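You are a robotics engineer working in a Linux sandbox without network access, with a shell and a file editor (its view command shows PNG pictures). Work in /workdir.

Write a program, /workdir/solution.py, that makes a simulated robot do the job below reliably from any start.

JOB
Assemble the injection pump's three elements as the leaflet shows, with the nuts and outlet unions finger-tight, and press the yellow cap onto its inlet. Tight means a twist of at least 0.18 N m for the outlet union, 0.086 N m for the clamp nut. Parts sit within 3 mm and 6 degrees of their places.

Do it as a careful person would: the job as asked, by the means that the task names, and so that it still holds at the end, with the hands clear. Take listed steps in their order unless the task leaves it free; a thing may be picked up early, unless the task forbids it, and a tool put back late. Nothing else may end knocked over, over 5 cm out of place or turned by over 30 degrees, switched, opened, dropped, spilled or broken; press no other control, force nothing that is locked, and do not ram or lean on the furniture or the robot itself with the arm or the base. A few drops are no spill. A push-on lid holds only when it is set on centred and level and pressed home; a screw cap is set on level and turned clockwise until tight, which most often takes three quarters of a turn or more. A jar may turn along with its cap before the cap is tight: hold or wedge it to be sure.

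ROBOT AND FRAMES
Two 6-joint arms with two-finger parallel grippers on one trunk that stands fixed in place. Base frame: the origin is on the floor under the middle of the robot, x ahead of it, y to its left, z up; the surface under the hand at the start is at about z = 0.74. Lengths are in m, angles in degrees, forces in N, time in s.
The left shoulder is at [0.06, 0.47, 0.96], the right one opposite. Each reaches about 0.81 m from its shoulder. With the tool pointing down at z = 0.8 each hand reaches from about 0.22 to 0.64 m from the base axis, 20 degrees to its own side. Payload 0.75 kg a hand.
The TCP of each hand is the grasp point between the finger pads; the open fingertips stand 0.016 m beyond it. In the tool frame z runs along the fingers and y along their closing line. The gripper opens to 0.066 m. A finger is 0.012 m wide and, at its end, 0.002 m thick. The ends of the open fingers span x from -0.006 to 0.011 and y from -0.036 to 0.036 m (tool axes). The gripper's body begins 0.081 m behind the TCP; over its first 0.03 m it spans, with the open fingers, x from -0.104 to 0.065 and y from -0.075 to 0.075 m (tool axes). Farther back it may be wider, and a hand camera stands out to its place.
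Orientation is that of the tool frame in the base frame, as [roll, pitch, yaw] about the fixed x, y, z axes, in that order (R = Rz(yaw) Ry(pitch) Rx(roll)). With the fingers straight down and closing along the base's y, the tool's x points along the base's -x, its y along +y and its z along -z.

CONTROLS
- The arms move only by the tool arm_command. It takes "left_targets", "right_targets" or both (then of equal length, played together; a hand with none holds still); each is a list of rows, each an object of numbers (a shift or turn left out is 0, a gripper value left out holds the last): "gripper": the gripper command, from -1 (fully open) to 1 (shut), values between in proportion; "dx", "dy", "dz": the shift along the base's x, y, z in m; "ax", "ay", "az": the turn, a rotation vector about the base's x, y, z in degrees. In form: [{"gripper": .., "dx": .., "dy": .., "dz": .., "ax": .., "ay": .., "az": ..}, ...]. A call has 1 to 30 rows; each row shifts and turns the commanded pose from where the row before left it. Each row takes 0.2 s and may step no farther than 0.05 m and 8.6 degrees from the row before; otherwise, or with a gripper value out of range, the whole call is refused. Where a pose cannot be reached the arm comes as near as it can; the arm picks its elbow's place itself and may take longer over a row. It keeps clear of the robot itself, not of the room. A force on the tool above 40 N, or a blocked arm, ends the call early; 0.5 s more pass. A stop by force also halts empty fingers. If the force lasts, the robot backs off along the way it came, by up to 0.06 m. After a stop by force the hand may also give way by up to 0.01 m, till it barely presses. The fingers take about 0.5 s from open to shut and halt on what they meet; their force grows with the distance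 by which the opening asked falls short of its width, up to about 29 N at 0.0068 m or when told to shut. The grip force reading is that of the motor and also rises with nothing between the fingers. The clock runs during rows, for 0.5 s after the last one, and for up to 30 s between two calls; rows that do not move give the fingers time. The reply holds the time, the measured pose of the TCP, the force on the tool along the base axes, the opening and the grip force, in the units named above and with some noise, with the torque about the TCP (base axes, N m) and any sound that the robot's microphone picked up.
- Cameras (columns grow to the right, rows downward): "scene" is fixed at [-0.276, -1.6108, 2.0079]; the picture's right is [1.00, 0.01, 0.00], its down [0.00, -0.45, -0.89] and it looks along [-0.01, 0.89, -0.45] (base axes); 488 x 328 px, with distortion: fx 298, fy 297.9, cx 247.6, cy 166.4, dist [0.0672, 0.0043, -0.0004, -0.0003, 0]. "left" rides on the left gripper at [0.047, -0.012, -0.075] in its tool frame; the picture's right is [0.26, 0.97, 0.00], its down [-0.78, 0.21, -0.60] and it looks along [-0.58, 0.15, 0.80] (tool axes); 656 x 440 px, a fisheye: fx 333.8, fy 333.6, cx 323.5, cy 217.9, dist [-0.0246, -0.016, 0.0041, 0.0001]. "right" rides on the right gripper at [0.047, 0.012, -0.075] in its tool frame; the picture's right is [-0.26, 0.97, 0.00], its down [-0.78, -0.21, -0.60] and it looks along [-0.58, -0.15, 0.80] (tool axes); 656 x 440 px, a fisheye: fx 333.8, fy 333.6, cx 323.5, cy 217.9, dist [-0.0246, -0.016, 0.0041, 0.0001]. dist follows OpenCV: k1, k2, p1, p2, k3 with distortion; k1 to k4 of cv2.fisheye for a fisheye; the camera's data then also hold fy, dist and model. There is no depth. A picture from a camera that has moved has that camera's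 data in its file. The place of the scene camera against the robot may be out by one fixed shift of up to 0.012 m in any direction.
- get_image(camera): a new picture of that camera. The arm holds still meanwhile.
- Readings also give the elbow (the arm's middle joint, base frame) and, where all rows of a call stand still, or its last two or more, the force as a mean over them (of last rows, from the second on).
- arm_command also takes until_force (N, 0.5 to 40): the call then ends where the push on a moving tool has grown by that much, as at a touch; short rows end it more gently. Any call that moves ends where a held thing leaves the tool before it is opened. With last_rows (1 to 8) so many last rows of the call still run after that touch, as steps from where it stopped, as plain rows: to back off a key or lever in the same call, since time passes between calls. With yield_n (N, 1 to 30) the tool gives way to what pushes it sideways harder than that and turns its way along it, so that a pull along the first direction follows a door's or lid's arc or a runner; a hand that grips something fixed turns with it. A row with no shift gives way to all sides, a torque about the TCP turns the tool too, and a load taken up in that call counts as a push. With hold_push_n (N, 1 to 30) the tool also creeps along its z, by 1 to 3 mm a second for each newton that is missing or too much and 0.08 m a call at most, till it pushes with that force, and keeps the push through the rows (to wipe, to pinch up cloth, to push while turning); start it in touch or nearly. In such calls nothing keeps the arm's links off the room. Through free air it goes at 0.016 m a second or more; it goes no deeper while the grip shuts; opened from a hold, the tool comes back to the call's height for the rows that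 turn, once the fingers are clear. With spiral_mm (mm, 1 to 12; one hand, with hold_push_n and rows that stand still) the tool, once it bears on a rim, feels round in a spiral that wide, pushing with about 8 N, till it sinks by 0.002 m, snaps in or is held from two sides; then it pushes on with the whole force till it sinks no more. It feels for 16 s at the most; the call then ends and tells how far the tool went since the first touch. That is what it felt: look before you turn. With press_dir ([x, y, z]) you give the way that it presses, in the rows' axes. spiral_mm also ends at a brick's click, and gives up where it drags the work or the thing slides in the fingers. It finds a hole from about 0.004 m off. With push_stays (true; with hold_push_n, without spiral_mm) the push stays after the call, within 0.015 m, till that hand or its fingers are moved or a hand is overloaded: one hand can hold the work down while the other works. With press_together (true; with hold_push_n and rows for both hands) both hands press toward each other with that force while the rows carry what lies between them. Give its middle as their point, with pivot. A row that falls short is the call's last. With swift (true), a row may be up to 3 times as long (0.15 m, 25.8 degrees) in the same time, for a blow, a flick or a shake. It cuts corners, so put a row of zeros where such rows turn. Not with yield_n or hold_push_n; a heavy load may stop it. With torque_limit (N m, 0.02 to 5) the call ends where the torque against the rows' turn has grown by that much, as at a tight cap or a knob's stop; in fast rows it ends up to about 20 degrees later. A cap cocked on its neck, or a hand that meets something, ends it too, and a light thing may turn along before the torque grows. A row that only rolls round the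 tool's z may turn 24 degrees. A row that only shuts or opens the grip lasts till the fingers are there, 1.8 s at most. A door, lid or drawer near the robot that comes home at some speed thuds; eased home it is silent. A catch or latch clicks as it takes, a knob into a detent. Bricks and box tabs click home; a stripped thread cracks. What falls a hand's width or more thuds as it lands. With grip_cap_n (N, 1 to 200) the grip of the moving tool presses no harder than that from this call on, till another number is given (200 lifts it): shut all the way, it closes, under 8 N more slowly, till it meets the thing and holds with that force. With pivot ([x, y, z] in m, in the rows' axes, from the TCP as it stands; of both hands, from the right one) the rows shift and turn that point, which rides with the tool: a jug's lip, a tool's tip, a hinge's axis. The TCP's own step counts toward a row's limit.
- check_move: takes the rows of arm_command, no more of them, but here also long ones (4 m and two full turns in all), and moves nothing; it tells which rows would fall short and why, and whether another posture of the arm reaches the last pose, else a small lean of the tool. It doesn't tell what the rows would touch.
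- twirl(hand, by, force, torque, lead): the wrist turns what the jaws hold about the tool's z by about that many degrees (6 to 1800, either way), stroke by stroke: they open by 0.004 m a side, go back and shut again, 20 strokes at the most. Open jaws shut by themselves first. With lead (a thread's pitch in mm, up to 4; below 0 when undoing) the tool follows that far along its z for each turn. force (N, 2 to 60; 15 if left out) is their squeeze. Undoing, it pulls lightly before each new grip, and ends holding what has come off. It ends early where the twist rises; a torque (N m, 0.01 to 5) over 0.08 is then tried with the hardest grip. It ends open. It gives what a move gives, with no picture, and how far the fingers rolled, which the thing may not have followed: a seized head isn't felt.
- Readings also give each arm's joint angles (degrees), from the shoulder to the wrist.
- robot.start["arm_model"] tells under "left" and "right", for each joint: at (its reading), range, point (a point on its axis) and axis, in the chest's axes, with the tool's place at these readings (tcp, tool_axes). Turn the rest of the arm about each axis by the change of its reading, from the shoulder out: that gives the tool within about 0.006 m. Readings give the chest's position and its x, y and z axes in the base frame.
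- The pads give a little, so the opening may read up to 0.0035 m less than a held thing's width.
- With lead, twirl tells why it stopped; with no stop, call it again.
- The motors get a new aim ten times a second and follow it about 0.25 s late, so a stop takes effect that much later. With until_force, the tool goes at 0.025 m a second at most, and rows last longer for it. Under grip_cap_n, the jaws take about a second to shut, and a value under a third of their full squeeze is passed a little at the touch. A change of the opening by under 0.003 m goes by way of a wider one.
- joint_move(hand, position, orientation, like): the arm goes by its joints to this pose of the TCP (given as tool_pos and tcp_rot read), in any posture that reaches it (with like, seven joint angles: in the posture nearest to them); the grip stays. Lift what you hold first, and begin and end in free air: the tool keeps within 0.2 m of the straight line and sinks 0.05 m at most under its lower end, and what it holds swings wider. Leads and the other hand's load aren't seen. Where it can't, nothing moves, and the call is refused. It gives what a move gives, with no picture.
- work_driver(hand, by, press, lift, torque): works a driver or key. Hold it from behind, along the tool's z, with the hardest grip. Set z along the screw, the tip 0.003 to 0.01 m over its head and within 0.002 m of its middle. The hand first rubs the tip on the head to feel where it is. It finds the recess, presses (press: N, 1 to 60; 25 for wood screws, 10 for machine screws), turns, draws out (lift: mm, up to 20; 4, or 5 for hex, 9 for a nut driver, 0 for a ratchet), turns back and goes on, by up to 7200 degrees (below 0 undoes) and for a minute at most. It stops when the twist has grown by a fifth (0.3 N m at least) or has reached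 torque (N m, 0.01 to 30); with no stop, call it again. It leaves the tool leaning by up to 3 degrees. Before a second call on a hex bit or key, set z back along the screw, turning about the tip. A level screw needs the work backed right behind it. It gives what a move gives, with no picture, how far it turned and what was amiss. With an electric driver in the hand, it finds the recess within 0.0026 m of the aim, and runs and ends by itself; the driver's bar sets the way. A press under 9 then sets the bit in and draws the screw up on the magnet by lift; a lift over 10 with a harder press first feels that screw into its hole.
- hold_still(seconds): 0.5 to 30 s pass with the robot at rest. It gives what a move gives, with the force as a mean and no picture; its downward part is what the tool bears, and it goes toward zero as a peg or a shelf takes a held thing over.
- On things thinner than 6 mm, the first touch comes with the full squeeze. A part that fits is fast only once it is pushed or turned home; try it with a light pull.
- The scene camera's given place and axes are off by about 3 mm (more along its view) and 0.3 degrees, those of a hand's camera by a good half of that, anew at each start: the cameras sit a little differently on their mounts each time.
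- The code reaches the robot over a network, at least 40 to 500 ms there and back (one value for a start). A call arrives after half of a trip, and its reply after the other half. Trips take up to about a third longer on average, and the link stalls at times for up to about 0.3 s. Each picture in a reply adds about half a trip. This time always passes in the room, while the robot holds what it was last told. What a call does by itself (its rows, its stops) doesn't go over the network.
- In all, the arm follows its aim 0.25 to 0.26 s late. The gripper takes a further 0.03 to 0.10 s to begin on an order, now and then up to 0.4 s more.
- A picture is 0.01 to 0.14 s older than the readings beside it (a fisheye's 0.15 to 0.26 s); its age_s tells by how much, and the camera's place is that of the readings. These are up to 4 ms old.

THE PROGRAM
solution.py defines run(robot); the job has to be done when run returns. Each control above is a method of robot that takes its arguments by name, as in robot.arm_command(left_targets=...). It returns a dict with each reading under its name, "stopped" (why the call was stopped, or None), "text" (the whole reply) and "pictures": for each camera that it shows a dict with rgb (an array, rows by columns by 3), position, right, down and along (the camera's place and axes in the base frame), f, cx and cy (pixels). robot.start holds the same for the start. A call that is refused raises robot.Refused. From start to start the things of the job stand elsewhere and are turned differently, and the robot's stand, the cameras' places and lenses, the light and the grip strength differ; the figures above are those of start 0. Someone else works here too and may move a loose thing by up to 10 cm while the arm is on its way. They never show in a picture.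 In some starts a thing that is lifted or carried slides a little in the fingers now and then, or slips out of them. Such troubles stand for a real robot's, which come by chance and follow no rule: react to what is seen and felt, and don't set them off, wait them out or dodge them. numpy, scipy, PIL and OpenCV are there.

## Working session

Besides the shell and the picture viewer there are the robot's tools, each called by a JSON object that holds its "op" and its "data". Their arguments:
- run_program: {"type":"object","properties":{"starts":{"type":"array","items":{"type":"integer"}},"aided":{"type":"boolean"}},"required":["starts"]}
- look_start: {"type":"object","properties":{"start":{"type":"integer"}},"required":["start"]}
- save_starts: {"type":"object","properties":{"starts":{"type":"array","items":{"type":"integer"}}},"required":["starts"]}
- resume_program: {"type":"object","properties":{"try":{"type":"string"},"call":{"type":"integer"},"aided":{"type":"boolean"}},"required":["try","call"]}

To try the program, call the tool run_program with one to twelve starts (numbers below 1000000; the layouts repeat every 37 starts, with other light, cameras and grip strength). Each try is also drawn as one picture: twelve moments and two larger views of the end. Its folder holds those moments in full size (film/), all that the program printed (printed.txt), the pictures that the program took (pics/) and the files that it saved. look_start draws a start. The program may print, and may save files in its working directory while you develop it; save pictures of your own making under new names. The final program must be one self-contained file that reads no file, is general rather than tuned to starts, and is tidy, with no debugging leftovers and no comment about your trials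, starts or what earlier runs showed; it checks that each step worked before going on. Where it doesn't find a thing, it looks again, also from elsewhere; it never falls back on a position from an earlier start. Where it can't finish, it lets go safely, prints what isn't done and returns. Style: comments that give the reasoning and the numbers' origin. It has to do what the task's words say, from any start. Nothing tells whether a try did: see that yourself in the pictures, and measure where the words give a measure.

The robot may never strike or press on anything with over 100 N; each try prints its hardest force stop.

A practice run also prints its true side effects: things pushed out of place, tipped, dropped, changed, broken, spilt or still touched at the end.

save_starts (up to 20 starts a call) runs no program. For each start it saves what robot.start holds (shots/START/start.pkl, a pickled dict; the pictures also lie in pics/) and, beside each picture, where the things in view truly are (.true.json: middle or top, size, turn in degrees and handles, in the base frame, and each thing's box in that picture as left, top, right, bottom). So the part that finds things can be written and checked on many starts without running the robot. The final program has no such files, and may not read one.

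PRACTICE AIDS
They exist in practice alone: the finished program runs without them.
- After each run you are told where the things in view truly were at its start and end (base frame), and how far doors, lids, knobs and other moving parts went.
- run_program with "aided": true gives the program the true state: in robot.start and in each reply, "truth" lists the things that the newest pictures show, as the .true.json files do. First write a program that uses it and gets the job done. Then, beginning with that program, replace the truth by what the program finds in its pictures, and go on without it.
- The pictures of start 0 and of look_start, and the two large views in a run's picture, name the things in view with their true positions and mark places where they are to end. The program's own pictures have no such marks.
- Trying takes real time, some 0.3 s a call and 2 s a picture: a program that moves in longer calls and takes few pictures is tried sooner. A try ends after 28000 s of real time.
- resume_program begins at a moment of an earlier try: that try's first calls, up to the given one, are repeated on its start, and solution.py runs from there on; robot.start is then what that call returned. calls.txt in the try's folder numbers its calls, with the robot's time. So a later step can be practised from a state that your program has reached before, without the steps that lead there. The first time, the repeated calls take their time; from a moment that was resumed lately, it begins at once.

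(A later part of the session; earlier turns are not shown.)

{"op": "run_program", "data": {"starts": [64,68,74,77,81,84,88,89,92,99]}}

```text
start 64: the program ran to its end; ended at 2326 s after 990 calls; force stops 0; side effects: none; picture: runs/049_start64/film.png
truly, at the start (base frame, m): flanged barrel middle [0.65, 0.363, 0.776], turned -90.0 degrees; valve seat middle [0.525, 0.391, 0.751], turned -122.0 degrees; delivery valve middle [0.495, 0.353, 0.759], turned -90.0 degrees; delivery spring middle [0.503, -0.196, 0.755], turned -87.0 degrees; flanged barrel middle [0.65, 0.305, 0.776], turned -90.0 degrees; valve seat middle [0.459, 0.202, 0.751], turned -71.0 degrees; delivery valve middle [0.495, 0.295, 0.759], turned -90.0 degrees; delivery spring middle [0.499, -0.278, 0.755], turned -91.0 degrees; flanged barrel middle [0.65, 0.247, 0.776], turned -90.0 degrees; valve seat middle [0.543, 0.265, 0.751], turned -68.0 degrees; delivery valve middle [0.495, 0.237, 0.759], turned -90.0 degrees; delivery spring middle [0.495, -0.308, 0.755], turned -90.0 degrees; clamp plate middle [0.65, -0.28, 0.759], turned -90.0 degrees; outlet union middle [0.676, -0.126, 0.769], turned -89.0 degrees; outlet union middle [0.557, -0.284, 0.769], turned -92.0 degrees; outlet union middle [0.596, -0.231, 0.769], turned -107.0 degrees
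truly, at the end (base frame, m): flanged barrel middle [0.565, 0.03, 0.858], turned -90.0 degrees; flanged barrel middle [0.565, 0.08, 0.858], turned -91.0 degrees; clamp plate middle [0.565, 0.029, 0.873], turned -90.0 degrees; outlet union middle [0.565, 0.03, 0.909], turned -1.0 degrees; outlet union middle [0.565, 0.08, 0.909], turned -122.0 degrees; outlet union middle [0.565, -0.02, 0.909], turned -161.0 degrees; clamp nut middle [0.565, 0.12, 0.881], turned -175.0 degrees; dust cap middle [0.507, 0.102, 0.855], turned -100.0 degrees

start 68: the program ran to its end; ended at 2272 s after 1012 calls; force stops 0; side effects: none; picture: runs/049_start68/film.png
truly, at the start (base frame, m): flanged barrel middle [0.65, 0.363, 0.776], turned -90.0 degrees; valve seat middle [0.534, 0.363, 0.751], turned -54.0 degrees; delivery valve middle [0.495, 0.353, 0.759], turned -90.0 degrees; delivery spring middle [0.5, -0.201, 0.755], turned -94.0 degrees; flanged barrel middle [0.65, 0.305, 0.776], turned -90.0 degrees; valve seat middle [0.529, 0.25, 0.751], turned -89.0 degrees; delivery valve middle [0.495, 0.295, 0.759], turned -90.0 degrees; delivery spring middle [0.489, -0.265, 0.755], turned -89.0 degrees; flanged barrel middle [0.65, 0.247, 0.776], turned -90.0 degrees; delivery valve middle [0.495, 0.237, 0.759], turned -90.0 degrees; delivery spring middle [0.504, -0.307, 0.755], turned -92.0 degrees; clamp plate middle [0.65, -0.28, 0.759], turned -90.0 degrees; outlet union middle [0.59, -0.22, 0.769], turned -96.0 degrees; outlet union middle [0.542, -0.211, 0.769], turned -83.0 degrees; outlet union middle [0.578, -0.276, 0.769], turned -120.0 degrees
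truly, at the end (base frame, m): flanged barrel middle [0.565, 0.08, 0.858], turned -91.0 degrees; flanged barrel middle [0.565, 0.03, 0.858], turned -89.0 degrees; clamp plate middle [0.566, 0.03, 0.873], turned -90.0 degrees; outlet union middle [0.565, 0.03, 0.909], turned -122.0 degrees; outlet union middle [0.565, 0.08, 0.909], turned -123.0 degrees; outlet union middle [0.565, -0.02, 0.909], turned -161.0 degrees; clamp nut middle [0.565, 0.12, 0.881], turned -74.0 degrees; dust cap middle [0.507, 0.102, 0.855], turned -107.0 degrees

start 74: the program ran to its end; ended at 2052 s after 1073 calls; force stops 0; side effects: none; picture: runs/049_start74/film.png
truly, at the start (base frame, m): flanged barrel middle [0.65, 0.363, 0.776], turned -90.0 degrees; valve seat middle [0.453, 0.29, 0.751], turned -72.0 degrees; delivery spring middle [0.498, -0.182, 0.755], turned -103.0 degrees; flanged barrel middle [0.65, 0.305, 0.776], turned -90.0 degrees; valve seat middle [0.529, 0.255, 0.751], turned -97.0 degrees; delivery valve middle [0.495, 0.295, 0.759], turned -90.0 degrees; delivery spring middle [0.495, -0.239, 0.755], turned -89.0 degrees; flanged barrel middle [0.65, 0.247, 0.776], turned -90.0 degrees; valve seat middle [0.443, 0.117, 0.751], turned -79.0 degrees; delivery valve middle [0.495, 0.237, 0.759], turned -90.0 degrees; delivery spring middle [0.503, -0.289, 0.755], turned -84.0 degrees; clamp plate middle [0.65, -0.28, 0.759], turned -90.0 degrees; outlet union middle [0.676, -0.125, 0.769], turned -80.0 degrees; outlet union middle [0.575, -0.222, 0.769], turned -90.0 degrees; outlet union middle [0.578, -0.331, 0.769], turned -101.0 degrees; clamp nut middle [0.546, -0.285, 0.746], turned -73.0 degrees
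truly, at the end (base frame, m): flanged barrel middle [0.565, 0.03, 0.858], turned -89.0 degrees; flanged barrel middle [0.565, 0.08, 0.858], turned -91.0 degrees; clamp plate middle [0.565, 0.029, 0.873], turned -90.0 degrees; outlet union middle [0.565, -0.02, 0.909], turned -159.0 degrees; outlet union middle [0.565, 0.08, 0.909], turned -121.0 degrees; outlet union middle [0.565, 0.03, 0.909], turned -60.0 degrees; clamp nut middle [0.565, 0.12, 0.881], turned -39.0 degrees; dust cap middle [0.507, 0.102, 0.855], turned -149.0 degrees
delivery spring at y = 0 mm: the delivery spring does not sit right

start 77: the program ran to its end; ended at 1946 s after 971 calls; force stops 0; side effects: none; picture: runs/049_start77/film.png
truly, at the start (base frame, m): flanged barrel middle [0.65, 0.363, 0.776], turned -90.0 degrees; valve seat middle [0.443, 0.368, 0.751], turned -72.0 degrees; delivery spring middle [0.497, -0.22, 0.755], turned -89.0 degrees; flanged barrel middle [0.65, 0.305, 0.776], turned -90.0 degrees; valve seat middle [0.547, 0.335, 0.751], turned -101.0 degrees; delivery valve middle [0.495, 0.295, 0.759], turned -90.0 degrees; delivery spring middle [0.494, -0.272, 0.755], turned -96.0 degrees; flanged barrel middle [0.65, 0.247, 0.776], turned -90.0 degrees; valve seat middle [0.559, 0.26, 0.751], turned -123.0 degrees; delivery valve middle [0.495, 0.237, 0.759], turned -90.0 degrees; delivery spring middle [0.495, -0.308, 0.755], turned -90.0 degrees; clamp plate middle [0.65, -0.28, 0.759], turned -90.0 degrees; outlet union middle [0.448, -0.084, 0.769], turned -75.0 degrees; outlet union middle [0.561, -0.241, 0.769], turned -113.0 degrees; outlet union middle [0.575, -0.317, 0.769], turned -64.0 degrees; clamp nut middle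 [0.512, -0.363, 0.746], turned -81.0 degrees
truly, at the end (base frame, m): flanged barrel middle [0.565, 0.03, 0.858], turned -89.0 degrees; flanged barrel middle [0.565, 0.08, 0.858], turned -90.0 degrees; clamp plate middle [0.565, 0.029, 0.873], turned -90.0 degrees; outlet union middle [0.565, 0.03, 0.909], turned -61.0 degrees; outlet union middle [0.565, -0.02, 0.909], turned -161.0 degrees; outlet union middle [0.565, 0.08, 0.909], turned -1.0 degrees; clamp nut middle [0.565, 0.12, 0.881], turned -46.0 degrees; dust cap middle [0.507, 0.102, 0.855], turned -141.0 degrees

start 81: the program ran to its end; ended at 2021 s after 984 calls; force stops 0; side effects: none; picture: runs/049_start81/film.png
truly, at the start (base frame, m): flanged barrel middle [0.65, 0.363, 0.776], turned -90.0 degrees; valve seat middle [0.54, 0.36, 0.751], turned -60.0 degrees; delivery valve middle [0.495, 0.353, 0.759], turned -90.0 degrees; delivery spring middle [0.496, -0.192, 0.755], turned -94.0 degrees; flanged barrel middle [0.65, 0.305, 0.776], turned -90.0 degrees; valve seat middle [0.555, 0.288, 0.751], turned -107.0 degrees; delivery valve middle [0.495, 0.295, 0.759], turned -90.0 degrees; delivery spring middle [0.495, -0.265, 0.755], turned -85.0 degrees; flanged barrel middle [0.65, 0.247, 0.776], turned -90.0 degrees; valve seat middle [0.594, 0.235, 0.751], turned -93.0 degrees; delivery valve middle [0.495, 0.237, 0.759], turned -90.0 degrees; delivery spring middle [0.491, -0.32, 0.755], turned -89.0 degrees; clamp plate middle [0.65, -0.28, 0.759], turned -90.0 degrees; outlet union middle [0.444, -0.164, 0.769], turned -96.0 degrees; outlet union middle [0.596, -0.232, 0.769], turned -93.0 degrees; outlet union middle [0.575, -0.298, 0.769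], turned -71.0 degrees
truly, at the end (base frame, m): flanged barrel middle [0.565, 0.03, 0.858], turned -89.0 degrees; flanged barrel middle [0.565, 0.08, 0.858], turned -91.0 degrees; clamp plate middle [0.565, 0.03, 0.873], turned -90.0 degrees; outlet union middle [0.565, 0.08, 0.909], turned -123.0 degrees; outlet union middle [0.565, 0.03, 0.909], turned -122.0 degrees; outlet union middle [0.565, -0.02, 0.909], turned -103.0 degrees; clamp nut middle [0.565, 0.12, 0.881], turned -74.0 degrees; dust cap middle [0.507, 0.102, 0.855], turned -103.0 degrees

start 84: the program ran to its end; ended at 1943 s after 1000 calls; force stops 0; side effects: none; picture: runs/049_start84/film.png
truly, at the start (base frame, m): flanged barrel middle [0.65, 0.363, 0.776], turned -90.0 degrees; valve seat middle [0.573, 0.333, 0.751], turned -93.0 degrees; delivery valve middle [0.495, 0.353, 0.759], turned -90.0 degrees; delivery spring middle [0.493, -0.202, 0.755], turned -86.0 degrees; flanged barrel middle [0.65, 0.305, 0.776], turned -90.0 degrees; valve seat middle [0.56, 0.277, 0.751], turned -84.0 degrees; delivery valve middle [0.495, 0.295, 0.759], turned -90.0 degrees; delivery spring middle [0.499, -0.239, 0.755], turned -90.0 degrees; flanged barrel middle [0.65, 0.247, 0.776], turned -90.0 degrees; valve seat middle [0.591, 0.225, 0.751], turned -115.0 degrees; delivery valve middle [0.495, 0.237, 0.759], turned -90.0 degrees; delivery spring middle [0.495, -0.298, 0.755], turned -115.0 degrees; clamp plate middle [0.65, -0.28, 0.759], turned -90.0 degrees; outlet union middle [0.576, -0.204, 0.769], turned -122.0 degrees; outlet union middle [0.582, -0.282, 0.769], turned -98.0 degrees; outlet union middle [0.454, -0.36, 0.769], turned -101.0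 degrees
truly, at the end (base frame, m): flanged barrel middle [0.565, 0.03, 0.858], turned -89.0 degrees; flanged barrel middle [0.565, 0.08, 0.858], turned -91.0 degrees; clamp plate middle [0.565, 0.03, 0.873], turned -90.0 degrees; outlet union middle [0.565, -0.02, 0.909], turned -157.0 degrees; outlet union middle [0.565, 0.03, 0.909], turned -119.0 degrees; outlet union middle [0.565, 0.08, 0.909], turned -118.0 degrees; clamp nut middle [0.565, 0.12, 0.881], turned -70.0 degrees; dust cap middle [0.507, 0.102, 0.855], turned -117.0 degrees

start 88: the program ran to its end; ended at 2043 s after 1025 calls; force stops 0; side effects: none; picture: runs/049_start88/film.png
truly, at the start (base frame, m): flanged barrel middle [0.65, 0.363, 0.776], turned -90.0 degrees; valve seat middle [0.455, 0.325, 0.751], turned -52.0 degrees; delivery valve middle [0.495, 0.353, 0.759], turned -90.0 degrees; delivery spring middle [0.497, -0.22, 0.755], turned -78.0 degrees; flanged barrel middle [0.65, 0.305, 0.776], turned -90.0 degrees; valve seat middle [0.534, 0.317, 0.751], turned -63.0 degrees; delivery valve middle [0.495, 0.295, 0.759], turned -90.0 degrees; delivery spring middle [0.489, -0.261, 0.755], turned -89.0 degrees; flanged barrel middle [0.65, 0.247, 0.776], turned -90.0 degrees; delivery valve middle [0.495, 0.237, 0.759], turned -90.0 degrees; delivery spring middle [0.491, -0.318, 0.755], turned -89.0 degrees; clamp plate middle [0.65, -0.28, 0.759], turned -90.0 degrees; outlet union middle [0.553, -0.201, 0.769], turned -85.0 degrees; outlet union middle [0.564, -0.276, 0.769], turned -103.0 degrees; outlet union middle [0.578, -0.331, 0.769], turned -95.0 degrees; clamp nut middle [0.538, -0.435, 0.746], turned -96.0 degrees
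truly, at the end (base frame, m): flanged barrel middle [0.565, -0.02, 0.858], turned -90.0 degrees; flanged barrel middle [0.565, 0.03, 0.858], turned -89.0 degrees; flanged barrel middle [0.565, 0.08, 0.858], turned -91.0 degrees; clamp plate middle [0.565, 0.029, 0.873], turned -90.0 degrees; outlet union middle [0.565, 0.08, 0.909], turned -123.0 degrees; outlet union middle [0.565, -0.02, 0.909], turned -162.0 degrees; outlet union middle [0.565, 0.03, 0.909], turned -122.0 degrees; clamp nut middle [0.565, 0.12, 0.881], turned 12.0 degrees; dust cap middle [0.507, 0.102, 0.855], turned -155.0 degrees

start 89: the program ran to its end; ended at 2073 s after 1011 calls; force stops 0; side effects: none; picture: runs/049_start89/film.png
truly, at the start (base frame, m): flanged barrel middle [0.65, 0.363, 0.776], turned -90.0 degrees; valve seat middle [0.59, 0.364, 0.751], turned -93.0 degrees; delivery valve middle [0.495, 0.353, 0.759], turned -90.0 degrees; delivery spring middle [0.495, -0.192, 0.755], turned -90.0 degrees; flanged barrel middle [0.65, 0.305, 0.776], turned -90.0 degrees; valve seat middle [0.45, 0.284, 0.751], turned -90.0 degrees; delivery valve middle [0.495, 0.295, 0.759], turned -90.0 degrees; delivery spring middle [0.489, -0.223, 0.755], turned -94.0 degrees; flanged barrel middle [0.65, 0.247, 0.776], turned -90.0 degrees; delivery valve middle [0.495, 0.237, 0.759], turned -90.0 degrees; delivery spring middle [0.487, -0.316, 0.755], turned -94.0 degrees; clamp plate middle [0.65, -0.28, 0.759], turned -90.0 degrees; outlet union middle [0.568, -0.188, 0.769], turned -85.0 degrees; outlet union middle [0.597, -0.277, 0.769], turned -83.0 degrees; outlet union middle [0.538, -0.342, 0.769], turned -92.0 degrees; clamp nut middle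 [0.414, -0.365, 0.746], turned -67.0 degrees
truly, at the end (base frame, m): flanged barrel middle [0.565, -0.02, 0.858], turned -89.0 degrees; flanged barrel middle [0.565, 0.03, 0.858], turned -89.0 degrees; flanged barrel middle [0.565, 0.08, 0.858], turned -91.0 degrees; clamp plate middle [0.565, 0.03, 0.873], turned -90.0 degrees; outlet union middle [0.565, 0.03, 0.909], turned -122.0 degrees; outlet union middle [0.565, -0.02, 0.909], turned -44.0 degrees; outlet union middle [0.565, 0.08, 0.909], turned -123.0 degrees; clamp nut middle [0.565, 0.12, 0.881], turned 11.0 degrees; dust cap middle [0.507, 0.102, 0.855], turned -104.0 degrees

start 92: the program ran to its end; ended at 2106 s after 1016 calls; force stops 0; side effects: none; picture: runs/049_start92/film.png
truly, at the start (base frame, m): flanged barrel middle [0.65, 0.363, 0.776], turned -90.0 degrees; delivery spring middle [0.49, -0.201, 0.755], turned -75.0 degrees; flanged barrel middle [0.65, 0.305, 0.776], turned -90.0 degrees; valve seat middle [0.53, 0.236, 0.751], turned -106.0 degrees; delivery valve middle [0.495, 0.295, 0.759], turned -90.0 degrees; delivery spring middle [0.496, -0.231, 0.755], turned -92.0 degrees; flanged barrel middle [0.65, 0.247, 0.776], turned -90.0 degrees; valve seat middle [0.461, 0.197, 0.751], turned -94.0 degrees; delivery valve middle [0.495, 0.237, 0.759], turned -90.0 degrees; delivery spring middle [0.499, -0.27, 0.755], turned -68.0 degrees; clamp plate middle [0.65, -0.28, 0.759], turned -90.0 degrees; outlet union middle [0.586, -0.208, 0.769], turned -60.0 degrees; outlet union middle [0.664, -0.137, 0.769], turned -100.0 degrees; outlet union middle [0.574, -0.346, 0.769], turned -99.0 degrees; clamp nut middle [0.522, -0.427, 0.746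], turned -86.0 degrees; clamp nut middle [0.479, -0.399, 0.746], turned -108.0 degrees
truly, at the end (base frame, m): flanged barrel middle [0.565, 0.03, 0.858], turned -90.0 degrees; flanged barrel middle [0.565, 0.08, 0.858], turned -91.0 degrees; clamp plate middle [0.566, 0.03, 0.873], turned -90.0 degrees; outlet union middle [0.565, -0.02, 0.909], turned -96.0 degrees; outlet union middle [0.565, 0.03, 0.909], turned -118.0 degrees; outlet union middle [0.565, 0.08, 0.909], turned -120.0 degrees; clamp nut middle [0.565, 0.12, 0.881], turned -73.0 degrees; dust cap middle [0.507, 0.102, 0.855], turned -149.0 degrees
clamp nut at y = -90 mm: the jaws did not close on the clamp nut as they should

start 99: the program ran to its end; ended at 2159 s after 1015 calls; force stops 0; side effects: none; picture: runs/049_start99/film.png
truly, at the start (base frame, m): flanged barrel middle [0.65, 0.363, 0.776], turned -90.0 degrees; valve seat middle [0.565, 0.368, 0.751], turned -71.0 degrees; delivery valve middle [0.495, 0.353, 0.759], turned -90.0 degrees; delivery spring middle [0.502, -0.203, 0.755], turned -95.0 degrees; flanged barrel middle [0.65, 0.305, 0.776], turned -90.0 degrees; valve seat middle [0.452, 0.259, 0.751], turned -71.0 degrees; delivery valve middle [0.495, 0.295, 0.759], turned -90.0 degrees; delivery spring middle [0.5, -0.236, 0.755], turned -95.0 degrees; flanged barrel middle [0.65, 0.247, 0.776], turned -90.0 degrees; valve seat middle [0.593, 0.283, 0.751], turned -92.0 degrees; delivery valve middle [0.495, 0.237, 0.759], turned -90.0 degrees; delivery spring middle [0.503, -0.282, 0.755], turned -75.0 degrees; clamp plate middle [0.65, -0.28, 0.759], turned -90.0 degrees; outlet union middle [0.553, -0.215, 0.769], turned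 -87.0 degrees; outlet union middle [0.593, -0.267, 0.769], turned -73.0 degrees; outlet union middle [0.546, -0.316, 0.769], turned -90.0 degrees
truly, at the end (base frame, m): flanged barrel middle [0.565, 0.03, 0.858], turned -90.0 degrees; flanged barrel middle [0.565, 0.08, 0.858], turned -91.0 degrees; clamp plate middle [0.565, 0.029, 0.873], turned -90.0 degrees; outlet union middle [0.565, 0.03, 0.909], turned -120.0 degrees; outlet union middle [0.565, 0.08, 0.909], turned -122.0 degrees; outlet union middle [0.565, -0.02, 0.909], turned -41.0 degrees; clamp nut middle [0.565, 0.12, 0.881], turned -44.0 degrees; dust cap middle [0.507, 0.102, 0.855], turned -64.0 degrees
clamp nut at y = -90 mm: the clamp nut is no longer where it was
delivery spring at y = 50 mm: the hand has met something
```

```bash
cd /workdir && ls runs/049_start64 runs/049_start64/film | head -40 && ls runs/049_start64/pics | wc -l && for r in runs/049_*; do echo $r; cat $r/printed.txt; done; tail -5 runs/049_start64/calls.txt | cut -c1-300; df -h /workdir | tail -1
```

```text
runs/049_start64:
calls.txt
film
film.png
pics
printed.txt
solution.py

runs/049_start64/film:
00_0s.png
01_49s.png
02_117s.png
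03_205s.png
04_325s.png
05_502s.png
06_768s.png
07_954s.png
08_1188s.png
09_1466s.png
10_1902s.png
11_2326s.png
224
runs/049_start64
runs/049_start68
runs/049_start74
delivery spring at y = 0 mm: the delivery spring does not sit right
runs/049_start77
runs/049_start81
runs/049_start84
runs/049_start88
runs/049_start89
runs/049_start92
clamp nut at y = -90 mm: the jaws did not close on the clamp nut as they should
runs/049_start99
clamp nut at y = -90 mm: the clamp nut is no longer where it was
delivery spring at y = 50 mm: the hand has met something
986 2314.5 s joint_move
987 2314.9 s get_image
988 2316.5 s arm_command
989 2320.9 s arm_command
990 2325.5 s arm_command
/dev/vda        252G   13G   69G  16% /
```

View /workdir/runs/049_start99/film.png

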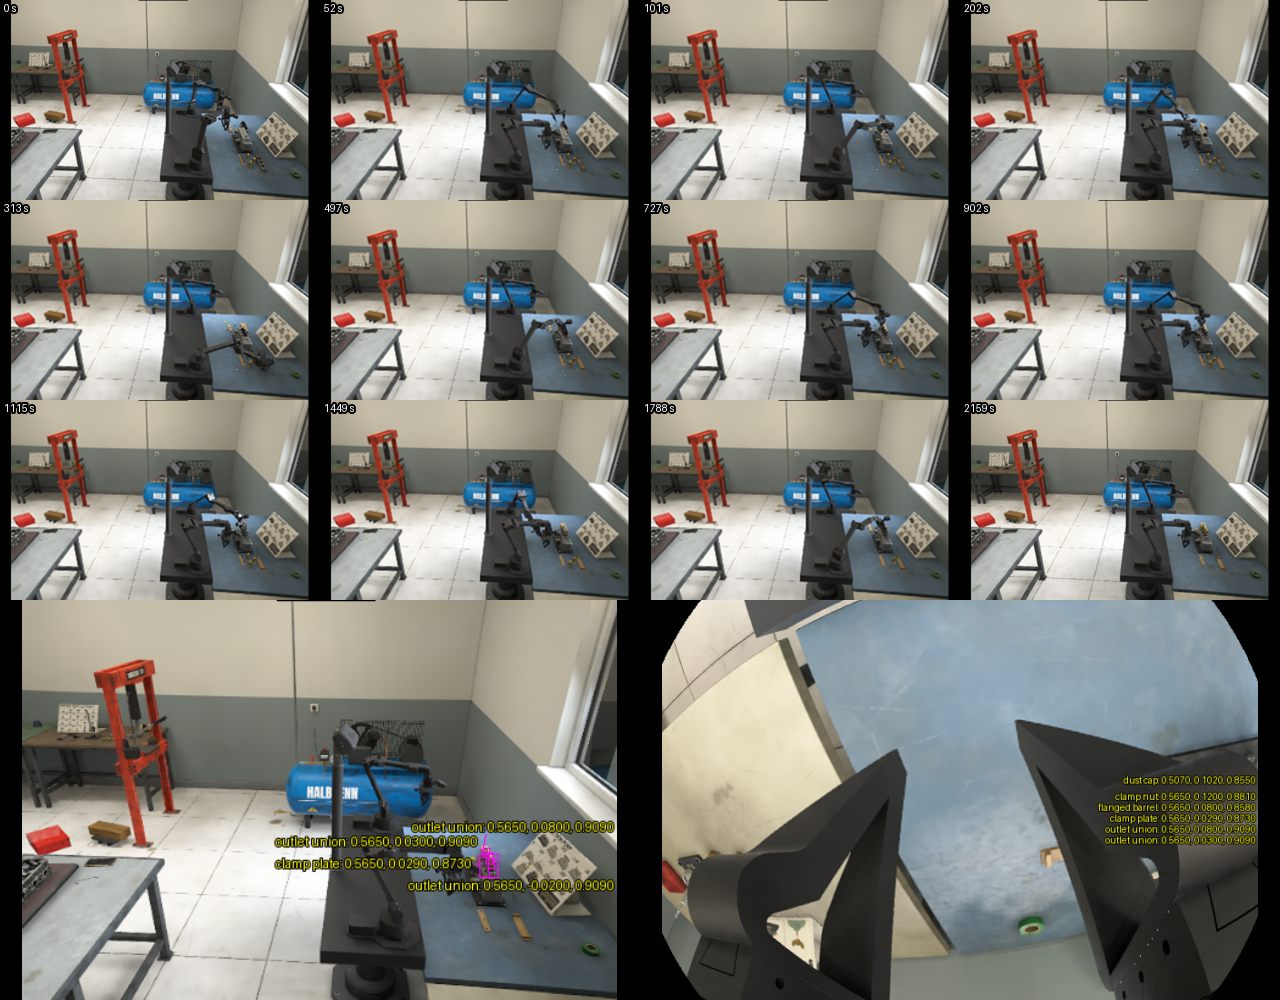

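```bash
cd /workdir && cat src/60_handle.py
```

```text
# ---------------------------------------------------------------- picking a part up and putting it in

class Place:
    """Where a part belongs, in the pump's frame. Given in mm, kept in m.

    entry: the height above its home at which it can first touch something.
    stop: the height at which it is let go, or at which its thread takes.
    twist: the torque in N m that counts as tight."""

    def __init__(self, kind, x, y, z, entry, stop, pitch=0, twist=0):
        self.kind, self.pose = kind, pose(np.array([x, y, z]) * MM)
        self.entry, self.stop, self.pitch, self.twist = entry * MM, stop * MM, pitch * MM, twist
        self.name = kind.name + (' at y = %d mm' % y if kind.count > 1 else '')

    def is_home(self, placed):
        """Whether a part with this pose is well within the 3 mm and 6 degrees that the task allows."""
        return (np.linalg.norm(placed[:3, 3] - self.pose[:3, 3]) < 2.8 * MM and tilt_of(placed) < 5 * DEG
                and abs(wrap(yaw_of(placed), np.pi)) * self.kind.keyed < 5 * DEG)


class Hands(Planner):
    """The moves that handle one part."""

    def inspect(self, view, part):
        """Measure a loose part anew from close up. Since it was last seen, it may have been moved."""
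        kind, ways = part.kind, view.camera[:3, :2].T
        starts = [start @ spun(angle) for angle in kind.turns for start in around(part.pose, ways * 3.5 * MM)]
        if gleams(kind, part.pose[:3, 2]):
            fit, least = resting_fit([view], part, self.bodies(part)), 0.3
        else:
            fit, least = measure(view, kind, starts, part.prior(), self.bodies(part)), 0.45
        note('inspect', gap(fit.pose, part.pose) * U6, fit.match, fit.count, Truth(view, kind, fit.pose, self))
        if not fit.sure(least, 15):
            self.loose.remove(part)
            self.refuted.append(part)
            raise Trouble('the %s is no longer where it was' % kind.name)
        for rack in self.layout:
            rack.pose = fit.pose if rack.pose is part.pose else rack.pose
        part.pose = fit.pose

    def fetch(self, plan):
        """Pick a part up. Gives the plan for the rest of its way."""
        arm, part, kind = self.use(plan.arm.hand), plan.part, plan.part.kind
        note('fetch', arm.hand, kind.name, plan.merit, np.arccos(-plan.grip[2, 2]) / DEG, heading_of(plan.goal @ plan.grip) / DEG, tilt_of(part.pose) / DEG, tilt_of(plan.goal) / DEG)
        self.focus = part.middle
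        self.misses.append((arm, part.pose @ plan.grip))        # until the jaws have the part
        self.travel(arm, backed(part.pose @ plan.grip, STAND_OFF), plan.width + SPARE)
        self.inspect(arm.look(), part)
        tool = part.pose @ plan.grip
        if not self.will_do(arm, tool, arm.opening, [part]):
            raise Trouble('the %s has to be gripped another way' % kind.name)
        arm.glide(lifted(tool, 1 * MM), 7 * MM)
        arm.hone(tool, PAD, 1.2 * MM, 1.5 * MM)
        arm.rest()
        arm.jaws(0)
        note('closed', arm.width / MM, gap(arm.tool, tool) * U6)
        self.loose.remove(part)
        if not 0.5 < arm.width / plan.width < 1.5:
            self.refuted.append(part)
            raise Trouble('the jaws did not close on the %s as they should' % kind.name)
        self.misses.pop()
        # The jaws have centred it, and turned a hexagon to lie flat on them.
        held = inverse(arm.tool) @ part.pose
        held[1, 3] -= apply(held, apply(plan.grip, PAD))[1]
        turned = spun(wrap(heading_of(plan.grip), STROKE) * (kind.period == STROKE and plan.width == kind.width))
        arm.held = Part(kind, held @ turned)
        arm.glide(lifted(arm.tool, 40 * MM), 4 * MM)
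        self.in_hand(arm, arm.look())
        return plan._replace(goal=plan.goal @ turned)

    def in_hand(self, arm, view):
        """Measure the held part. It can slide down between the pads; a heavy one can do so far, and swing."""
        kind, expected = arm.held.kind, arm.tool @ arm.held.pose
        across, pad = arm.tool[:3, 1], apply(arm.tool, PAD)
        ahead = np.cross(across, UP) / np.linalg.norm(np.cross(across, UP))
        axes = np.c_[ahead, across, np.cross(ahead, across)]
        prior = about(np.diag(1 / np.array([1 * MM, 0.25 * MM, 1.5 * MM, 1 * DEG, 2 * DEG, 2 * DEG]) ** 2),
                      axes, pad - expected[:3, 3])

        def starts(slides, swings=(0,), spins=(0,)):
            return [pose(pad + axes[:, 2] * slide * MM, turn(across * swing * DEG)) @ pose(-pad) @ expected @ spun(spin)
                    for spin in spins for swing in swings for slide in slides]

        whole = View(view.picture, view.camera)     # the part lies in front of the fingers
        fit = measure(whole, kind, starts((0, -2, 2, -4, 4, -6, -8)), prior)
        if fit.match < 0.5 and kind.mass > 0.1:
            wider = (starts(range(-10, -40, -2)) + starts((0, -3), spins=kind.turns[1:])
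                     + starts((0, -3, -6), swings=sorted(range(-30, 31, 4), key=abs)))
            fit = best_fit([whole], kind.shape, wider, prior, fit=fit)
        note('in hand', gap(fit.pose, expected) * U6, fit.match, fit.count, Truth(view, kind, fit.pose, self))
        if fit.sure(0.38, 15):
            arm.held.pose = inverse(arm.tool) @ fit.pose
        return whole

    def carry(self, arm, tool):
        """Take the held part to a pose over the pump.

        A barrel or union would bounce far, so it goes low and by the open front, where it stays within reach."""
        front = pose(-0.125 * self.pump[:3, 3] * (1 - UP) / np.linalg.norm(self.pump[:2, 3])) @ tool
        drops = np.arange((front @ arm.held.pose)[2, 3] - TABLE - 45 * MM, 0, -15 * MM)
        for porch in (lifted(front, -drop) for drop in drops if arm.held.kind in (BARREL, UNION)):
            if (all(map(comfortable, map(arm.joints_for, (porch, front))))
                    and self.room_along(arm, [porch], arm.width) > 20 * MM):
                self.travel(arm, porch)
                self.travel(arm, front)
                break
        self.travel(arm, tool)

    def pump_in(self, view, part):
        """The pump's pose as this picture has it, which cancels what is left of the arm's errors here."""
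        fit = Fit([view], self.assembly, self.pump, firm(1.5 * MM, 0.15 * DEG), [(part.kind.shape, part.pose)],
                  reaches=(6, 4, 3, 2))
        note('pump', gap(fit.pose, self.pump) * U6, fit.match, fit.count)
        return fit.pose if fit.sure(0.4, 60) else self.pump

    def peer(self, arm, place, swing):
        """A picture of a place from some way off, from a direction swung out to the arm's side."""
        middle = apply(self.pump @ place.pose, (place.kind.height + place.entry / 2) * UP)
        heading = bearing(arm.hand, middle) - MIRROR[arm.hand] * swing
        return self.pictures(arm, [facing(middle, heading, 35 * DEG, 0, 0.235)])[0]

    def gauge(self, arm, place, both):
        """Measure the held part, and give the pump's pose as this arm has to go by it.

        One camera tells depth poorly, so the other one may be asked as well. The plate needs that one
        alone, as it hides the pump from the hand that holds it."""
        kind, pump, views = place.kind, self.pump, []
        view = arm.look()
        whole = self.in_hand(arm, view)
        held = Part(kind, arm.tool @ arm.held.pose)
        if kind is not PLATE:
            pump, views = self.pump_in(view, held), [whole]
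        if both or kind is PLATE:
            view = self.peer(self.other(arm), place, 15 * DEG)
            self.use(arm.hand)
            view.camera = pump @ inverse(self.pump_in(view, held)) @ view.camera
            for hull in finger_hulls(arm.width):
                view.cover(apply(inverse(view.camera) @ arm.tool, hull), 1)
            fit = best_fit(views + [view], kind.shape, around(held.pose, np.eye(3) * 2.5 * MM), firm(2 * MM, 1 * DEG),
                           [(self.assembly, pump)])
            note('watched', gap(fit.pose, held.pose) * U6, fit.match, fit.count)
            if fit.sure(0.4, 40):
                arm.held.pose = inverse(arm.tool) @ fit.pose
        return pump

    def set_down(self, arm, goal):
        """Put the held part on the table or its rack."""
        part = Part(arm.held.kind, goal)
        self.focus = part.middle
        self.travel(arm, lifted(goal, 30 * MM) @ inverse(arm.held.pose))
        self.in_hand(arm, arm.look())
        tool = goal @ inverse(arm.held.pose)
        arm.glide(lifted(tool, 6 * MM), 6 * MM)
        with contextlib.suppress(Trouble):      # what meets the table early is down too
            arm.hone(lifted(tool, 5 * MM), PAD, 1.5 * MM, 3 * MM)
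            arm.glide(lifted(tool, -2.5 * MM), 3 * MM)
        placed = arm.tool @ arm.held.pose
        note('down', gap(placed, goal) * U6)
        self.let_go(arm)
        if part.stands:
            self.loose.append(Part(part.kind, pose([*placed[:2, 3], goal[2, 3]], rot_z(yaw_of(placed)))))
        elif part.kind is CAP and tilt_of(goal) > 45 * DEG:
            # What may rock or roll is looked for again. But from the side, a cap's two ends look alike.
            self.loose.append(part)

    def put_away(self, arm):
        """Put the held part down as handily as the grip allows."""
        def merit(goal):
            return self.rate(arm, goal @ grip, arm.width, [part]) - self.disorder(Part(part.kind, goal), spots)

        part, grip, spots = arm.held, inverse(arm.held.pose), self.free_spots(arm.held, arm.tool[:3, 3])
        self.set_down(arm, max(self.rests(part.kind, spots, True, heading_of(grip)), key=merit))

    def let_go(self, arm):
        arm.rest()
        arm.held = None
        arm.jaws(min(arm.width + SPARE, FULL_OPENING))
        arm.glide(backed(arm.tool, STAND_OFF))

    def sink(self, arm, place, home):
        """Go down in stages, so that a part caught on a rim bears a few newtons only, and rub it free."""
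        def height():
            return (arm.tool @ arm.held.pose)[2, 3] - home[2, 3]

        def tool(level):
            return lifted(home, level) @ inverse(arm.held.pose)

        arm.hone(tool(place.entry + 4 * MM), arm.held.pose[:3, 3], 0.6 * MM, 2 * MM,
                 place.kind.radius * place.kind.keyed)
        radii, goal, lowest = [1 * MM, 1.7 * MM, 2.4 * MM], place.entry + 1 * MM, place.stop - 2 * MM
        while goal > lowest:
            goal = max(goal - 11 * MM, lowest)
            arm.glide(tool(goal), 2.5 * MM)
            note('  at', goal / MM, gap(arm.tool @ arm.held.pose, home)[:5] * U6[:5])
            while height() > goal + 4.5 * MM:
                if not radii:
                    return False
                self.rub(arm, tool(max(goal - 1 * MM, height() - 6 * MM)), radii.pop(0))
                arm.glide(tool(goal - 1 * MM), 2.5 * MM)
                note('  rubbed', gap(arm.tool @ arm.held.pose, home)[:5] * U6[:5])
        return True

    def rub(self, arm, tool, radius):
        """Move the held part round in a small circle, turning it a little to and fro."""
        foot = pose(apply(tool, arm.held.pose[:3, 3]))
        twist = min(radius / arm.held.kind.radius, 3 * DEG) * arm.held.kind.keyed
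        moves = [pose(radius * rot_z(a)[:, 0], rot_z(twist * np.sin(2.5 * a))) for a in np.arange(12) * 45 * DEG]
        arm.follow(arm.path_for(foot @ move @ inverse(foot) @ tool for move in moves))

    def locate(self, view, place):
        """The best fit of the part anywhere between its entry and its home, with its pose in the pump's frame."""
        kind = place.kind
        pump = self.pump_in(view, Part(kind, self.pump @ place.pose))
        starts = [pump @ lifted(place.pose, height) @ spun(yaw)
                  for height in np.arange(0, place.entry + 2 * MM, 2.5 * MM)
                  for yaw in kind.turns if height < 10 * MM or not (yaw and kind.keyed)]
        fit = measure(view, kind, starts, firm([1 * MM, 1 * MM, 1.5 * MM], 2 * DEG, 8 * DEG), [(self.assembly, pump)])
        note('locate', gap(inverse(pump) @ fit.pose, place.pose) * U6, fit.match, fit.count, Truth(view, kind, fit.pose, self))
        fit.pose = inverse(pump) @ fit.pose
        return fit

    def swing(self, arm, placed, grip, first, last):
        """Joint angles that carry a grip round its part's axis, from one angle to another."""
        rows = 2 + int(abs(last - first) / (14 * DEG))
        shares = (eased(rows) + np.linspace(0, 1, rows + 1)[1:]) / 2
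        return arm.path_for(placed @ spun(first + share * (last - first)) @ grip for share in shares)

    def run_down(self, plan, place, height, first):
        """Turn a nut or union down its thread, flat by flat. Tells whether it came tight.

        height: about how far it has to go. first: the angle at which the jaws now meet its flats.
        The arm leans too far to use its roll joint, so the whole hand swings round the thread. When the
        part stops, its corners force the jaws apart, which takes the full grip times the length of a flat:
        0.2 N m for the nut and 0.4 N m for the union, twice what is asked. For the last strokes the hand
        goes in thirds, so as to stop at the first sign of that."""
        arm, kind, last, lift = plan.arm, place.kind, -STROKE / 2, 0
        for _ in range(int(6 * height / place.pitch) + 20):
            placed, careful = lifted(plan.goal, max(height, 0) + lift), height < place.pitch / 2
            arm.rest()
            now = wrap(heading_of(arm.tool) - heading_of(placed @ plan.grip))
            back = self.swing(arm, placed, plan.grip, now, first)
            on = [] if careful else self.swing(arm, placed, plan.grip, first, last)
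            # The jaws take three rows to open clear of the corners, and three to shut.
            arm.play([arm.aim] + arm.aims_for(back + back[-1:] * 3 + on),
                     [kind.width + 11 * MM] * (len(back) + 3) + [0] * (len(on) + 1), swift=True)
            width, high = arm.width, apply(arm.tool, PAD)[2] - apply(placed @ plan.grip, PAD)[2] + lift
            note('~', height / MM, arm.width / MM, arm.reply[arm.hand + '_torque'][2], high / MM, lift / MM, Truth(arm, kind, plan.goal, self))
            if not 0.85 < width / kind.width < 1.25:
                return False        # the jaws are not on the hexagon
            angles = np.linspace(first, last, 2 + int((first - last) / (21 * DEG)))
            for before, after in zip(angles, angles[1:]) if careful else ():
                arm.follow(self.swing(arm, placed, plan.grip, before, after))
                torque = arm.reply[arm.hand + '_torque'][2]
                note('   ~', arm.width / MM, torque)
                # While the part turns freely, the width keeps within 0.3 mm and friction reads as under 0.2 N m.
                if arm.width > width + 0.45 * MM or torque > 0.2 + 1.2 * place.twist:
                    return True
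                if arm.width < 0.85 * kind.width:
                    break
                width = min(width, arm.width)
            height -= place.pitch * (first - last) / (2 * np.pi)
            first, lift = STROKE / 2, np.clip(lift - 0.5 * high, -4 * MM, 4 * MM)
        return False
```

```bash
cd /workdir && cat src/70_job.py
```

```text
# ---------------------------------------------------------------- the job

# The leaflet's order. The middle union goes first, while its neighbours are not yet in the way.
PLACES = ([Place(BARREL, 0, y, -36, entry=36, stop=0) for y in ELEMENTS]
          + [Place(PLATE, 0, 0, 7, entry=23, stop=7)]
          + [Place(NUT, 0, y, 13, entry=16, stop=7.6, pitch=1.25, twist=0.086) for y in STUDS]
          + [Place(SEAT, 0, y, 11, entry=13, stop=5) for y in ELEMENTS]
          + [Place(VALVE, 0, y, 19, entry=14, stop=2) for y in ELEMENTS]
          + [Place(SPRING, 0, y, 40, entry=6, stop=0) for y in ELEMENTS[::-1]]
          + [Place(UNION, 0, y, 17, entry=41, stop=6, pitch=1.5, twist=0.18) for y in (0, -50, 50)]
          + [Place(CAP, *INLET, -15, entry=13, stop=5)])


class Job(Hands):
    def __init__(self, robot):
        super().__init__(robot)
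        self.begun = None       # the plan by which a part may have been left at the present place

    def bring(self, place):
        """Pick up a part for a place with an arm that can put it there. Gives the plan followed."""
        for _ in range(6):
            if self.missing() != self.unfound or not any(part.kind is place.kind for part in self.loose):
                self.hunt()
            parts = [part for part in self.loose if part.kind is place.kind]
            if not parts:
                raise Trouble('no %s was found' % place.kind.name)
            plan = self.plan_fitting(parts, place)
            note('plan', plan.merit)
            # With less than about 2 mm of room, it is worth moving the part or a neighbour first.
            shift = self.detour(parts, place, plan) if plan.merit < 2 else None
            if shift:
                self.set_down(shift.arm, self.fetch(shift).goal)
            elif plan.arm:
                return self.fetch(plan)
            elif not any(map(self.rake, parts)):
                break
        raise Trouble('no %s can be gripped' % place.kind.name)

    def detour(self, parts, place, plan):
        """A plan to make one of these parts handier, or else to clear a neighbour away. None if neither helps."""
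        def distance(other):
            return min(np.linalg.norm(other.middle - part.middle) for part in parts)

        shift = best(map(self.plan_shift, parts))
        if shift.arm and (not plan.arm or shift.merit > max(plan.merit, 0)):
            return shift
        for other in sorted((other for other in self.loose if other not in parts), key=distance)[:3]:
            self.loose.remove(other)
            without = best([self.plan_fitting(parts, place), *map(self.plan_shift, parts)])
            self.loose.append(other)
            shift = self.plan_shift(other) if without.merit > plan.merit + 2 else best([])
            if shift.merit > max(plan.merit, 0):
                return shift

    def rake(self, part):
        """Push a part that no hand can get at to a better spot, with a long part. Tells whether there is a way."""
        slide = self.way_out(part)
        if slide is None:
            return False
        # The rake's foot, 22 mm wide, comes down a little behind the part and passes just over the table.
        run_up = unit(slide) * (((part.middle - apply(part.pose, part.kind.points)) @ unit(slide)).max() + 16 * MM)
        slide = slide + unit(slide) * 10 * MM
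        plan = self.plan_raking(part, (part.middle - run_up) * (1 - UP) + (TABLE + 18 * MM) * UP, slide)
        note('rake', part.kind.name, part.middle / MM, slide / MM, plan.merit)
        if plan.merit < 0:
            return False
        arm, start = plan.arm, self.fetch(plan).goal
        self.travel(arm, lifted(start, 40 * MM) @ inverse(arm.held.pose))
        self.in_hand(arm, arm.look())
        tool = start @ inverse(arm.held.pose)
        arm.glide(tool, 6 * MM)
        arm.hone(tool, arm.held.pose[:3, 3], 1.5 * MM, 3 * MM)
        part.pose = pose(slide) @ part.pose
        arm.glide(pose(slide) @ tool, 4 * MM)
        arm.glide(lifted(arm.tool, 40 * MM), 6 * MM)
        self.put_away(arm)
        # It may have slid off to the side, so it is looked for.
        self.loose.remove(part)
        self.focus = part.middle
        self.hunt()
        return True

    def bring_forward(self):
        """Get out what stands too far behind the pump, while that is still low and there are parts to rake with."""
        def moved(part):
            shift = self.plan_shift(part)
            if shift.merit > 0:
                self.set_down(shift.arm, self.fetch(shift).goal)
            return shift.merit > 0 or self.rake(part)

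        for _ in range(4):
            behind = [part for part in self.loose if 0 < (part.middle - self.pump[:3, 3])[0]
                      and abs((part.middle - self.pump[:3, 3])[1]) < 0.19]
            if not any(self.handiness(part, part.pose) < 1 and moved(part) for part in behind):
                break

    def insert(self, plan, place):
        """Lower the held part to its stop."""
        def tool(height):
            return lifted(home, height) @ inverse(arm.held.pose)

        arm, turned = plan.arm, spun(yaw_of(inverse(self.pump) @ plan.goal))
        home = self.pump @ place.pose @ turned
        self.focus = home[:3, 3]
        self.carry(arm, tool(place.entry + 30 * MM))
        for again in range(3):
            arm.glide(tool(place.entry + 8 * MM), 7 * MM)
            home = self.gauge(arm, place, both=again) @ place.pose @ turned
            slid = np.linalg.norm(apply(arm.held.pose @ plan.grip, PAD) - PAD)
            if slid > 10 * MM and place.pitch or not self.will_do(arm, tool(place.stop), arm.width):
                raise Trouble('the %s sits badly in the jaws' % place.kind.name)
            self.begun, arm.heard = plan._replace(goal=home), ''
            if self.sink(arm, place, home):
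                return
        raise Trouble('the %s does not go in' % place.kind.name)

    def fasten(self, plan, place):
        """Fasten the part that is held at its stop, and let go. Tells whether it is fast."""
        arm, fast = plan.arm, True
        if place.pitch:
            # Half a stroke with a light push starts the thread.
            start = lifted(plan.goal, place.stop - 3 * MM)
            arm.follow(arm.path_for(start @ spun(-share * STROKE / 2) @ inverse(arm.held.pose) for share in eased(8)))
            arm.held = None
            fast = self.run_down(plan, place, place.stop - place.pitch / 12, STROKE / 2)
        for force in (4, 8, 12, 16) if place.kind is CAP else ():
            if 'snap' not in arm.heard:
                arm.press(force)
                note('pressed', force, arm.heard)
        self.let_go(arm)
        return arm.heard.rfind('snap') > arm.heard.rfind('pop') if place.kind is CAP else fast

    def sightings(self, arm, place):
        """What is seen at a place: first from where the hand has let go, then from farther off."""
        if place.kind is not PLATE:
            yield self.locate(arm.look(), place)
        for swing in (-15, 15):
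            yield self.locate(self.peer(arm, place, swing * DEG), place)

    def examine(self, arm, place, fast):
        """The pose of the part at a place, or None if it is not there."""
        kind, fits = place.kind, []
        # The black barrel and the glossy union show faint edges. What came tight or snapped on was also felt.
        clear = 0.44 if kind in (BARREL, UNION) or fast and kind in (NUT, CAP) else 0.55
        for fit in self.sightings(arm, place):
            if fit.sure(clear, 35) and (not fast or place.is_home(fit.pose)):
                return fit.pose
            fits += [fit] * fit.sure(0.38, 35)
        fit = max(fits, key=lambda fit: fit.match, default=None)
        if fit and fit.match < clear:
            # So faint a likeness counts only if the part is nowhere on the table.
            self.hunt()
            if kind not in self.missing():
                return None
            print('%s: seen only faintly' % place.name)
        return fit.pose if fit else None

    def settle(self, plan, place, fast):
        """See that the part at a place is home. One on its thread is turned on; any other is loose again."""
        kind = place.kind
        for _ in range(3):
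            seen = self.examine(self.use(plan.arm.hand), place, fast)
            if seen is None:
                self.begun = None
                raise Trouble('the %s is not in its place' % kind.name)
            if fast and place.is_home(seen):
                return self.record(place, Part(kind, place.pose @ spun(yaw_of(seen) * (not kind.keyed))))
            height = seen[2, 3] - place.pose[2, 3]
            if not place.pitch or height > place.stop + 3 * MM:
                self.loose.append(Part(kind, self.pump @ pose(seen[:3, 3], rot_z(yaw_of(seen)))))
                raise Trouble('the %s does not sit right' % kind.name)
            arm, height = self.use(plan.arm.hand), np.clip(height, 0, place.stop)
            tool = lifted(plan.goal, height) @ plan.grip
            self.travel(arm, backed(tool, STAND_OFF), kind.width + SPARE)
            arm.glide(tool, 7 * MM)
            first = wrap(yaw_of(inverse(plan.goal) @ self.pump @ seen), STROKE)
            fast = self.run_down(plan, place, height - 1 * MM, first)       # the height seen may be 1 mm out
            self.let_go(arm)
        raise Trouble('the %s does not come tight' % kind.name)

    def attempt(self, place):
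        fast = not place.pitch and place.kind is not CAP
        if not self.built and not self.begun:
            self.bring_forward()
        if not (self.begun and place.kind in self.missing()):
            self.insert(self.bring(place), place)
            fast = self.fasten(self.begun, place)
        self.settle(self.begun, place, fast)

    def withdraw(self, arm):
        """Get a hand away from whatever it was at, with its part if it still has that."""
        held, arm.held = arm.held, None
        if held:
            arm.jaws(0)
        if held and arm.width > EMPTY:
            arm.held = held
        else:
            self.focus = apply(arm.tool, PAD) if held else self.focus
            arm.jaws(arm.opening or min(arm.width + SPARE, FULL_OPENING))
        away = lifted(arm.tool, 50 * MM) if arm.held else backed(arm.tool, 40 * MM)
        if comfortable(arm.joints_for(away), 8 * DEG) and away[2, 3] < TABLE + 0.3:
            arm.glide(away, 4 * MM)
        if arm.held:
            self.in_hand(arm, arm.look())

    def clear_hands(self):
        """After trouble: withdraw, and put down what is still held."""
        for arm in self.arms.values():
            if not arm.parked:
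                self.withdraw(arm)
        for arm in self.arms.values():
            if arm.held:
                kind, self.begun = arm.held.kind, None
                self.put_away(self.use(arm.hand))
                # A cap that gave trouble may be the other way up than was thought, so it is looked for again.
                self.loose = [part for part in self.loose if not part.kind is kind is CAP]

    def mount(self, place):
        """Try a place up to ten times, but not beyond the same trouble three times in a row."""
        self.begun, troubles = None, []
        while len(troubles) < 10 and troubles[-3:] != troubles[-1:] * 3 or not troubles:
            try:
                if troubles:
                    self.clear_hands()
                return self.attempt(place)
            except Trouble as trouble:
                troubles.append(str(trouble))
                print('%s: %s' % (place.name, trouble))
                note_trouble(self)
        raise Trouble('the %s could not be fitted' % place.name)

    def retire(self):
        """Put down what is held and take both hands away."""
        for _ in range(3):
            try:
                self.clear_hands()
                for arm in self.arms.values():
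                    self.park(arm)
                return
            except Trouble as trouble:
                print('Clearing the hands: %s' % trouble)


def run(robot):
    job = Job(robot)
    try:
        job.survey()
        for place in PLACES:
            job.mount(place)
    except Trouble as trouble:
        left = [place.name for place in PLACES if place not in job.built]
        print('Stopped: %s. Not done: %s.' % (trouble, ', '.join(left)))
    job.retire()
```

```bash
cd /workdir && ls runs/049_start99/pics | tr '\n' ' ' | sed 's/[0-9]*_[a-z]*\.json //g'; echo; cat runs/049_start99/pics/$(ls runs/049_start99/pics | grep json | tail -1) | head -c 900; echo; cat dev/fs.py | head -60
```

```text
000_left.png 000_right.png 000_scene.png 007_left.png 011_left.png 014_left.png 018_left.png 021_left.png 025_left.png 028_left.png 032_left.png 035_left.png 039_left.png 043_left.png 047_left.png 052_right.png 056_right.png 059_right.png 063_right.png 066_right.png 070_right.png 073_right.png 077_right.png 081_right.png 085_right.png 089_right.png 094_left.png 103_left.png 1053_left.png 1056_left.png 1064_left.png 1068_left.png 1081_left.png 112_left.png 127_left.png 131_left.png 138_left.png 145_left.png 160_left.png 164_left.png 173_left.png 180_left.png 199_left.png 203_right.png 212_right.png 217_right.png 220_left.png 234_right.png 237_right.png 243_right.png 246_right.png 249_right.png 252_right.png 256_right.png 264_right.png 270_right.png 373_right.png 377_right.png 384_right.png 387_right.png 397_left.png 403_left.png 407_left.png 503_left.png 507_left.png 515_left.png 520_left.png 531_left.png 534_left.png 542_left.png 547_left.png 556_left.png 559_left.png 565_left.png 570_left.png 580_left.png 583_left.png 591_left.png 596_left.png 608_left.png 611_left.png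 619_left.png 624_left.png 633_left.png 637_left.png 643_left.png 648_left.png 659_left.png 664_right.png 676_right.png 684_right.png 689_right.png 695_right.png 700_right.png 708_right.png 713_right.png 719_right.png 722_right.png 729_right.png 735_right.png 743_right.png 746_right.png 754_right.png 757_right.png 767_left.png 773_left.png 779_left.png 852_left.png 856_right.png 863_right.png 869_right.png 939_right.png 942_right.png 949_right.png 952_right.png 963_left.png 970_left.png 976_left.png 
{"position": [0.4959, 0.1262, 1.0105], "right": [0.4525, 0.883, -0.1244], "down": [0.4478, -0.1044, 0.888], "along": [0.7711, -0.4575, -0.4427], "f": 333.8, "cx": 323.5, "cy": 217.9, "fy": 333.6, "dist": [-0.0246, -0.016, 0.0041, 0.0001], "model": "fisheye", "age_s": 0.229}
# helpers for search tests on stored hunts
from harness import *
import harness
from dbg import overlay
class Z: start=pickle.load(open('/workdir/shots/0/start.pkl','rb'))
def hunt_views(run,a,b): return [loadview(run,n) for n in viewlist(run) if a<n<=b]
def bench(run,ck):
    n,B=undump(f'/workdir/runs/{run}/ck_{ck}.pkl',None); hasattr(B,'first_views') and refresh(B); return B
def to_base(B,p): return apply(B.pump,np.array(p)-TRUE_PUMP)
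def crops(V,spot,count=8,half=60,k=2.5,bodies=()):
    vs=sorted((v for v in V if v.shows(v.project(spot[None]))[0]),key=lambda v:np.linalg.norm(v.camera[:3,3]-spot))[:count]; ims=[]
    for v in vs:
        c=v.project(spot[None])[0].astype(int); im=cv2.copyMakeBorder(v.rgb,half,half,half,half,cv2.BORDER_CONSTANT)[c[1]:c[1]+2*half,c[0]:c[0]+2*half]
        im=cv2.resize(np.ascontiguousarray(im[:,:,::-1]),None,fx=k,fy=k,interpolation=cv2.INTER_CUBIC)
        for pr,T in bodies:
            for p in (edge_rows(v,pr,T)[1]-c+half+0.5)*k-0.5: cv2.circle(im,tuple(np.rint(p).astype(int)),1,(0,0,255),-1)
        im=np.ascontiguousarray(im[::-1,::-1]); cv2.putText(im,'%d %.0f'%(v.n,1000*np.linalg.norm(v.camera[:3,3]-spot)),(3,14),0,0.5,(0,255,255),1); ims.append(im)
    return ims
def save(ims,cols=4,f='/workdir/pics/m1.png'):
    ims=list(ims)
    while len(ims)%cols: ims.append(ims[0]*0)
    cv2.imwrite(f,np.vstack([np.hstack(ims[i:i+cols]) for i in range(0,len(ims),cols)]))
def truths(V,name):
    T={}
    for v in V:
        for t in v.truth or []:
            if name in t['name']: T[tuple(t['centre'])]=t
    return list(T.values())
```

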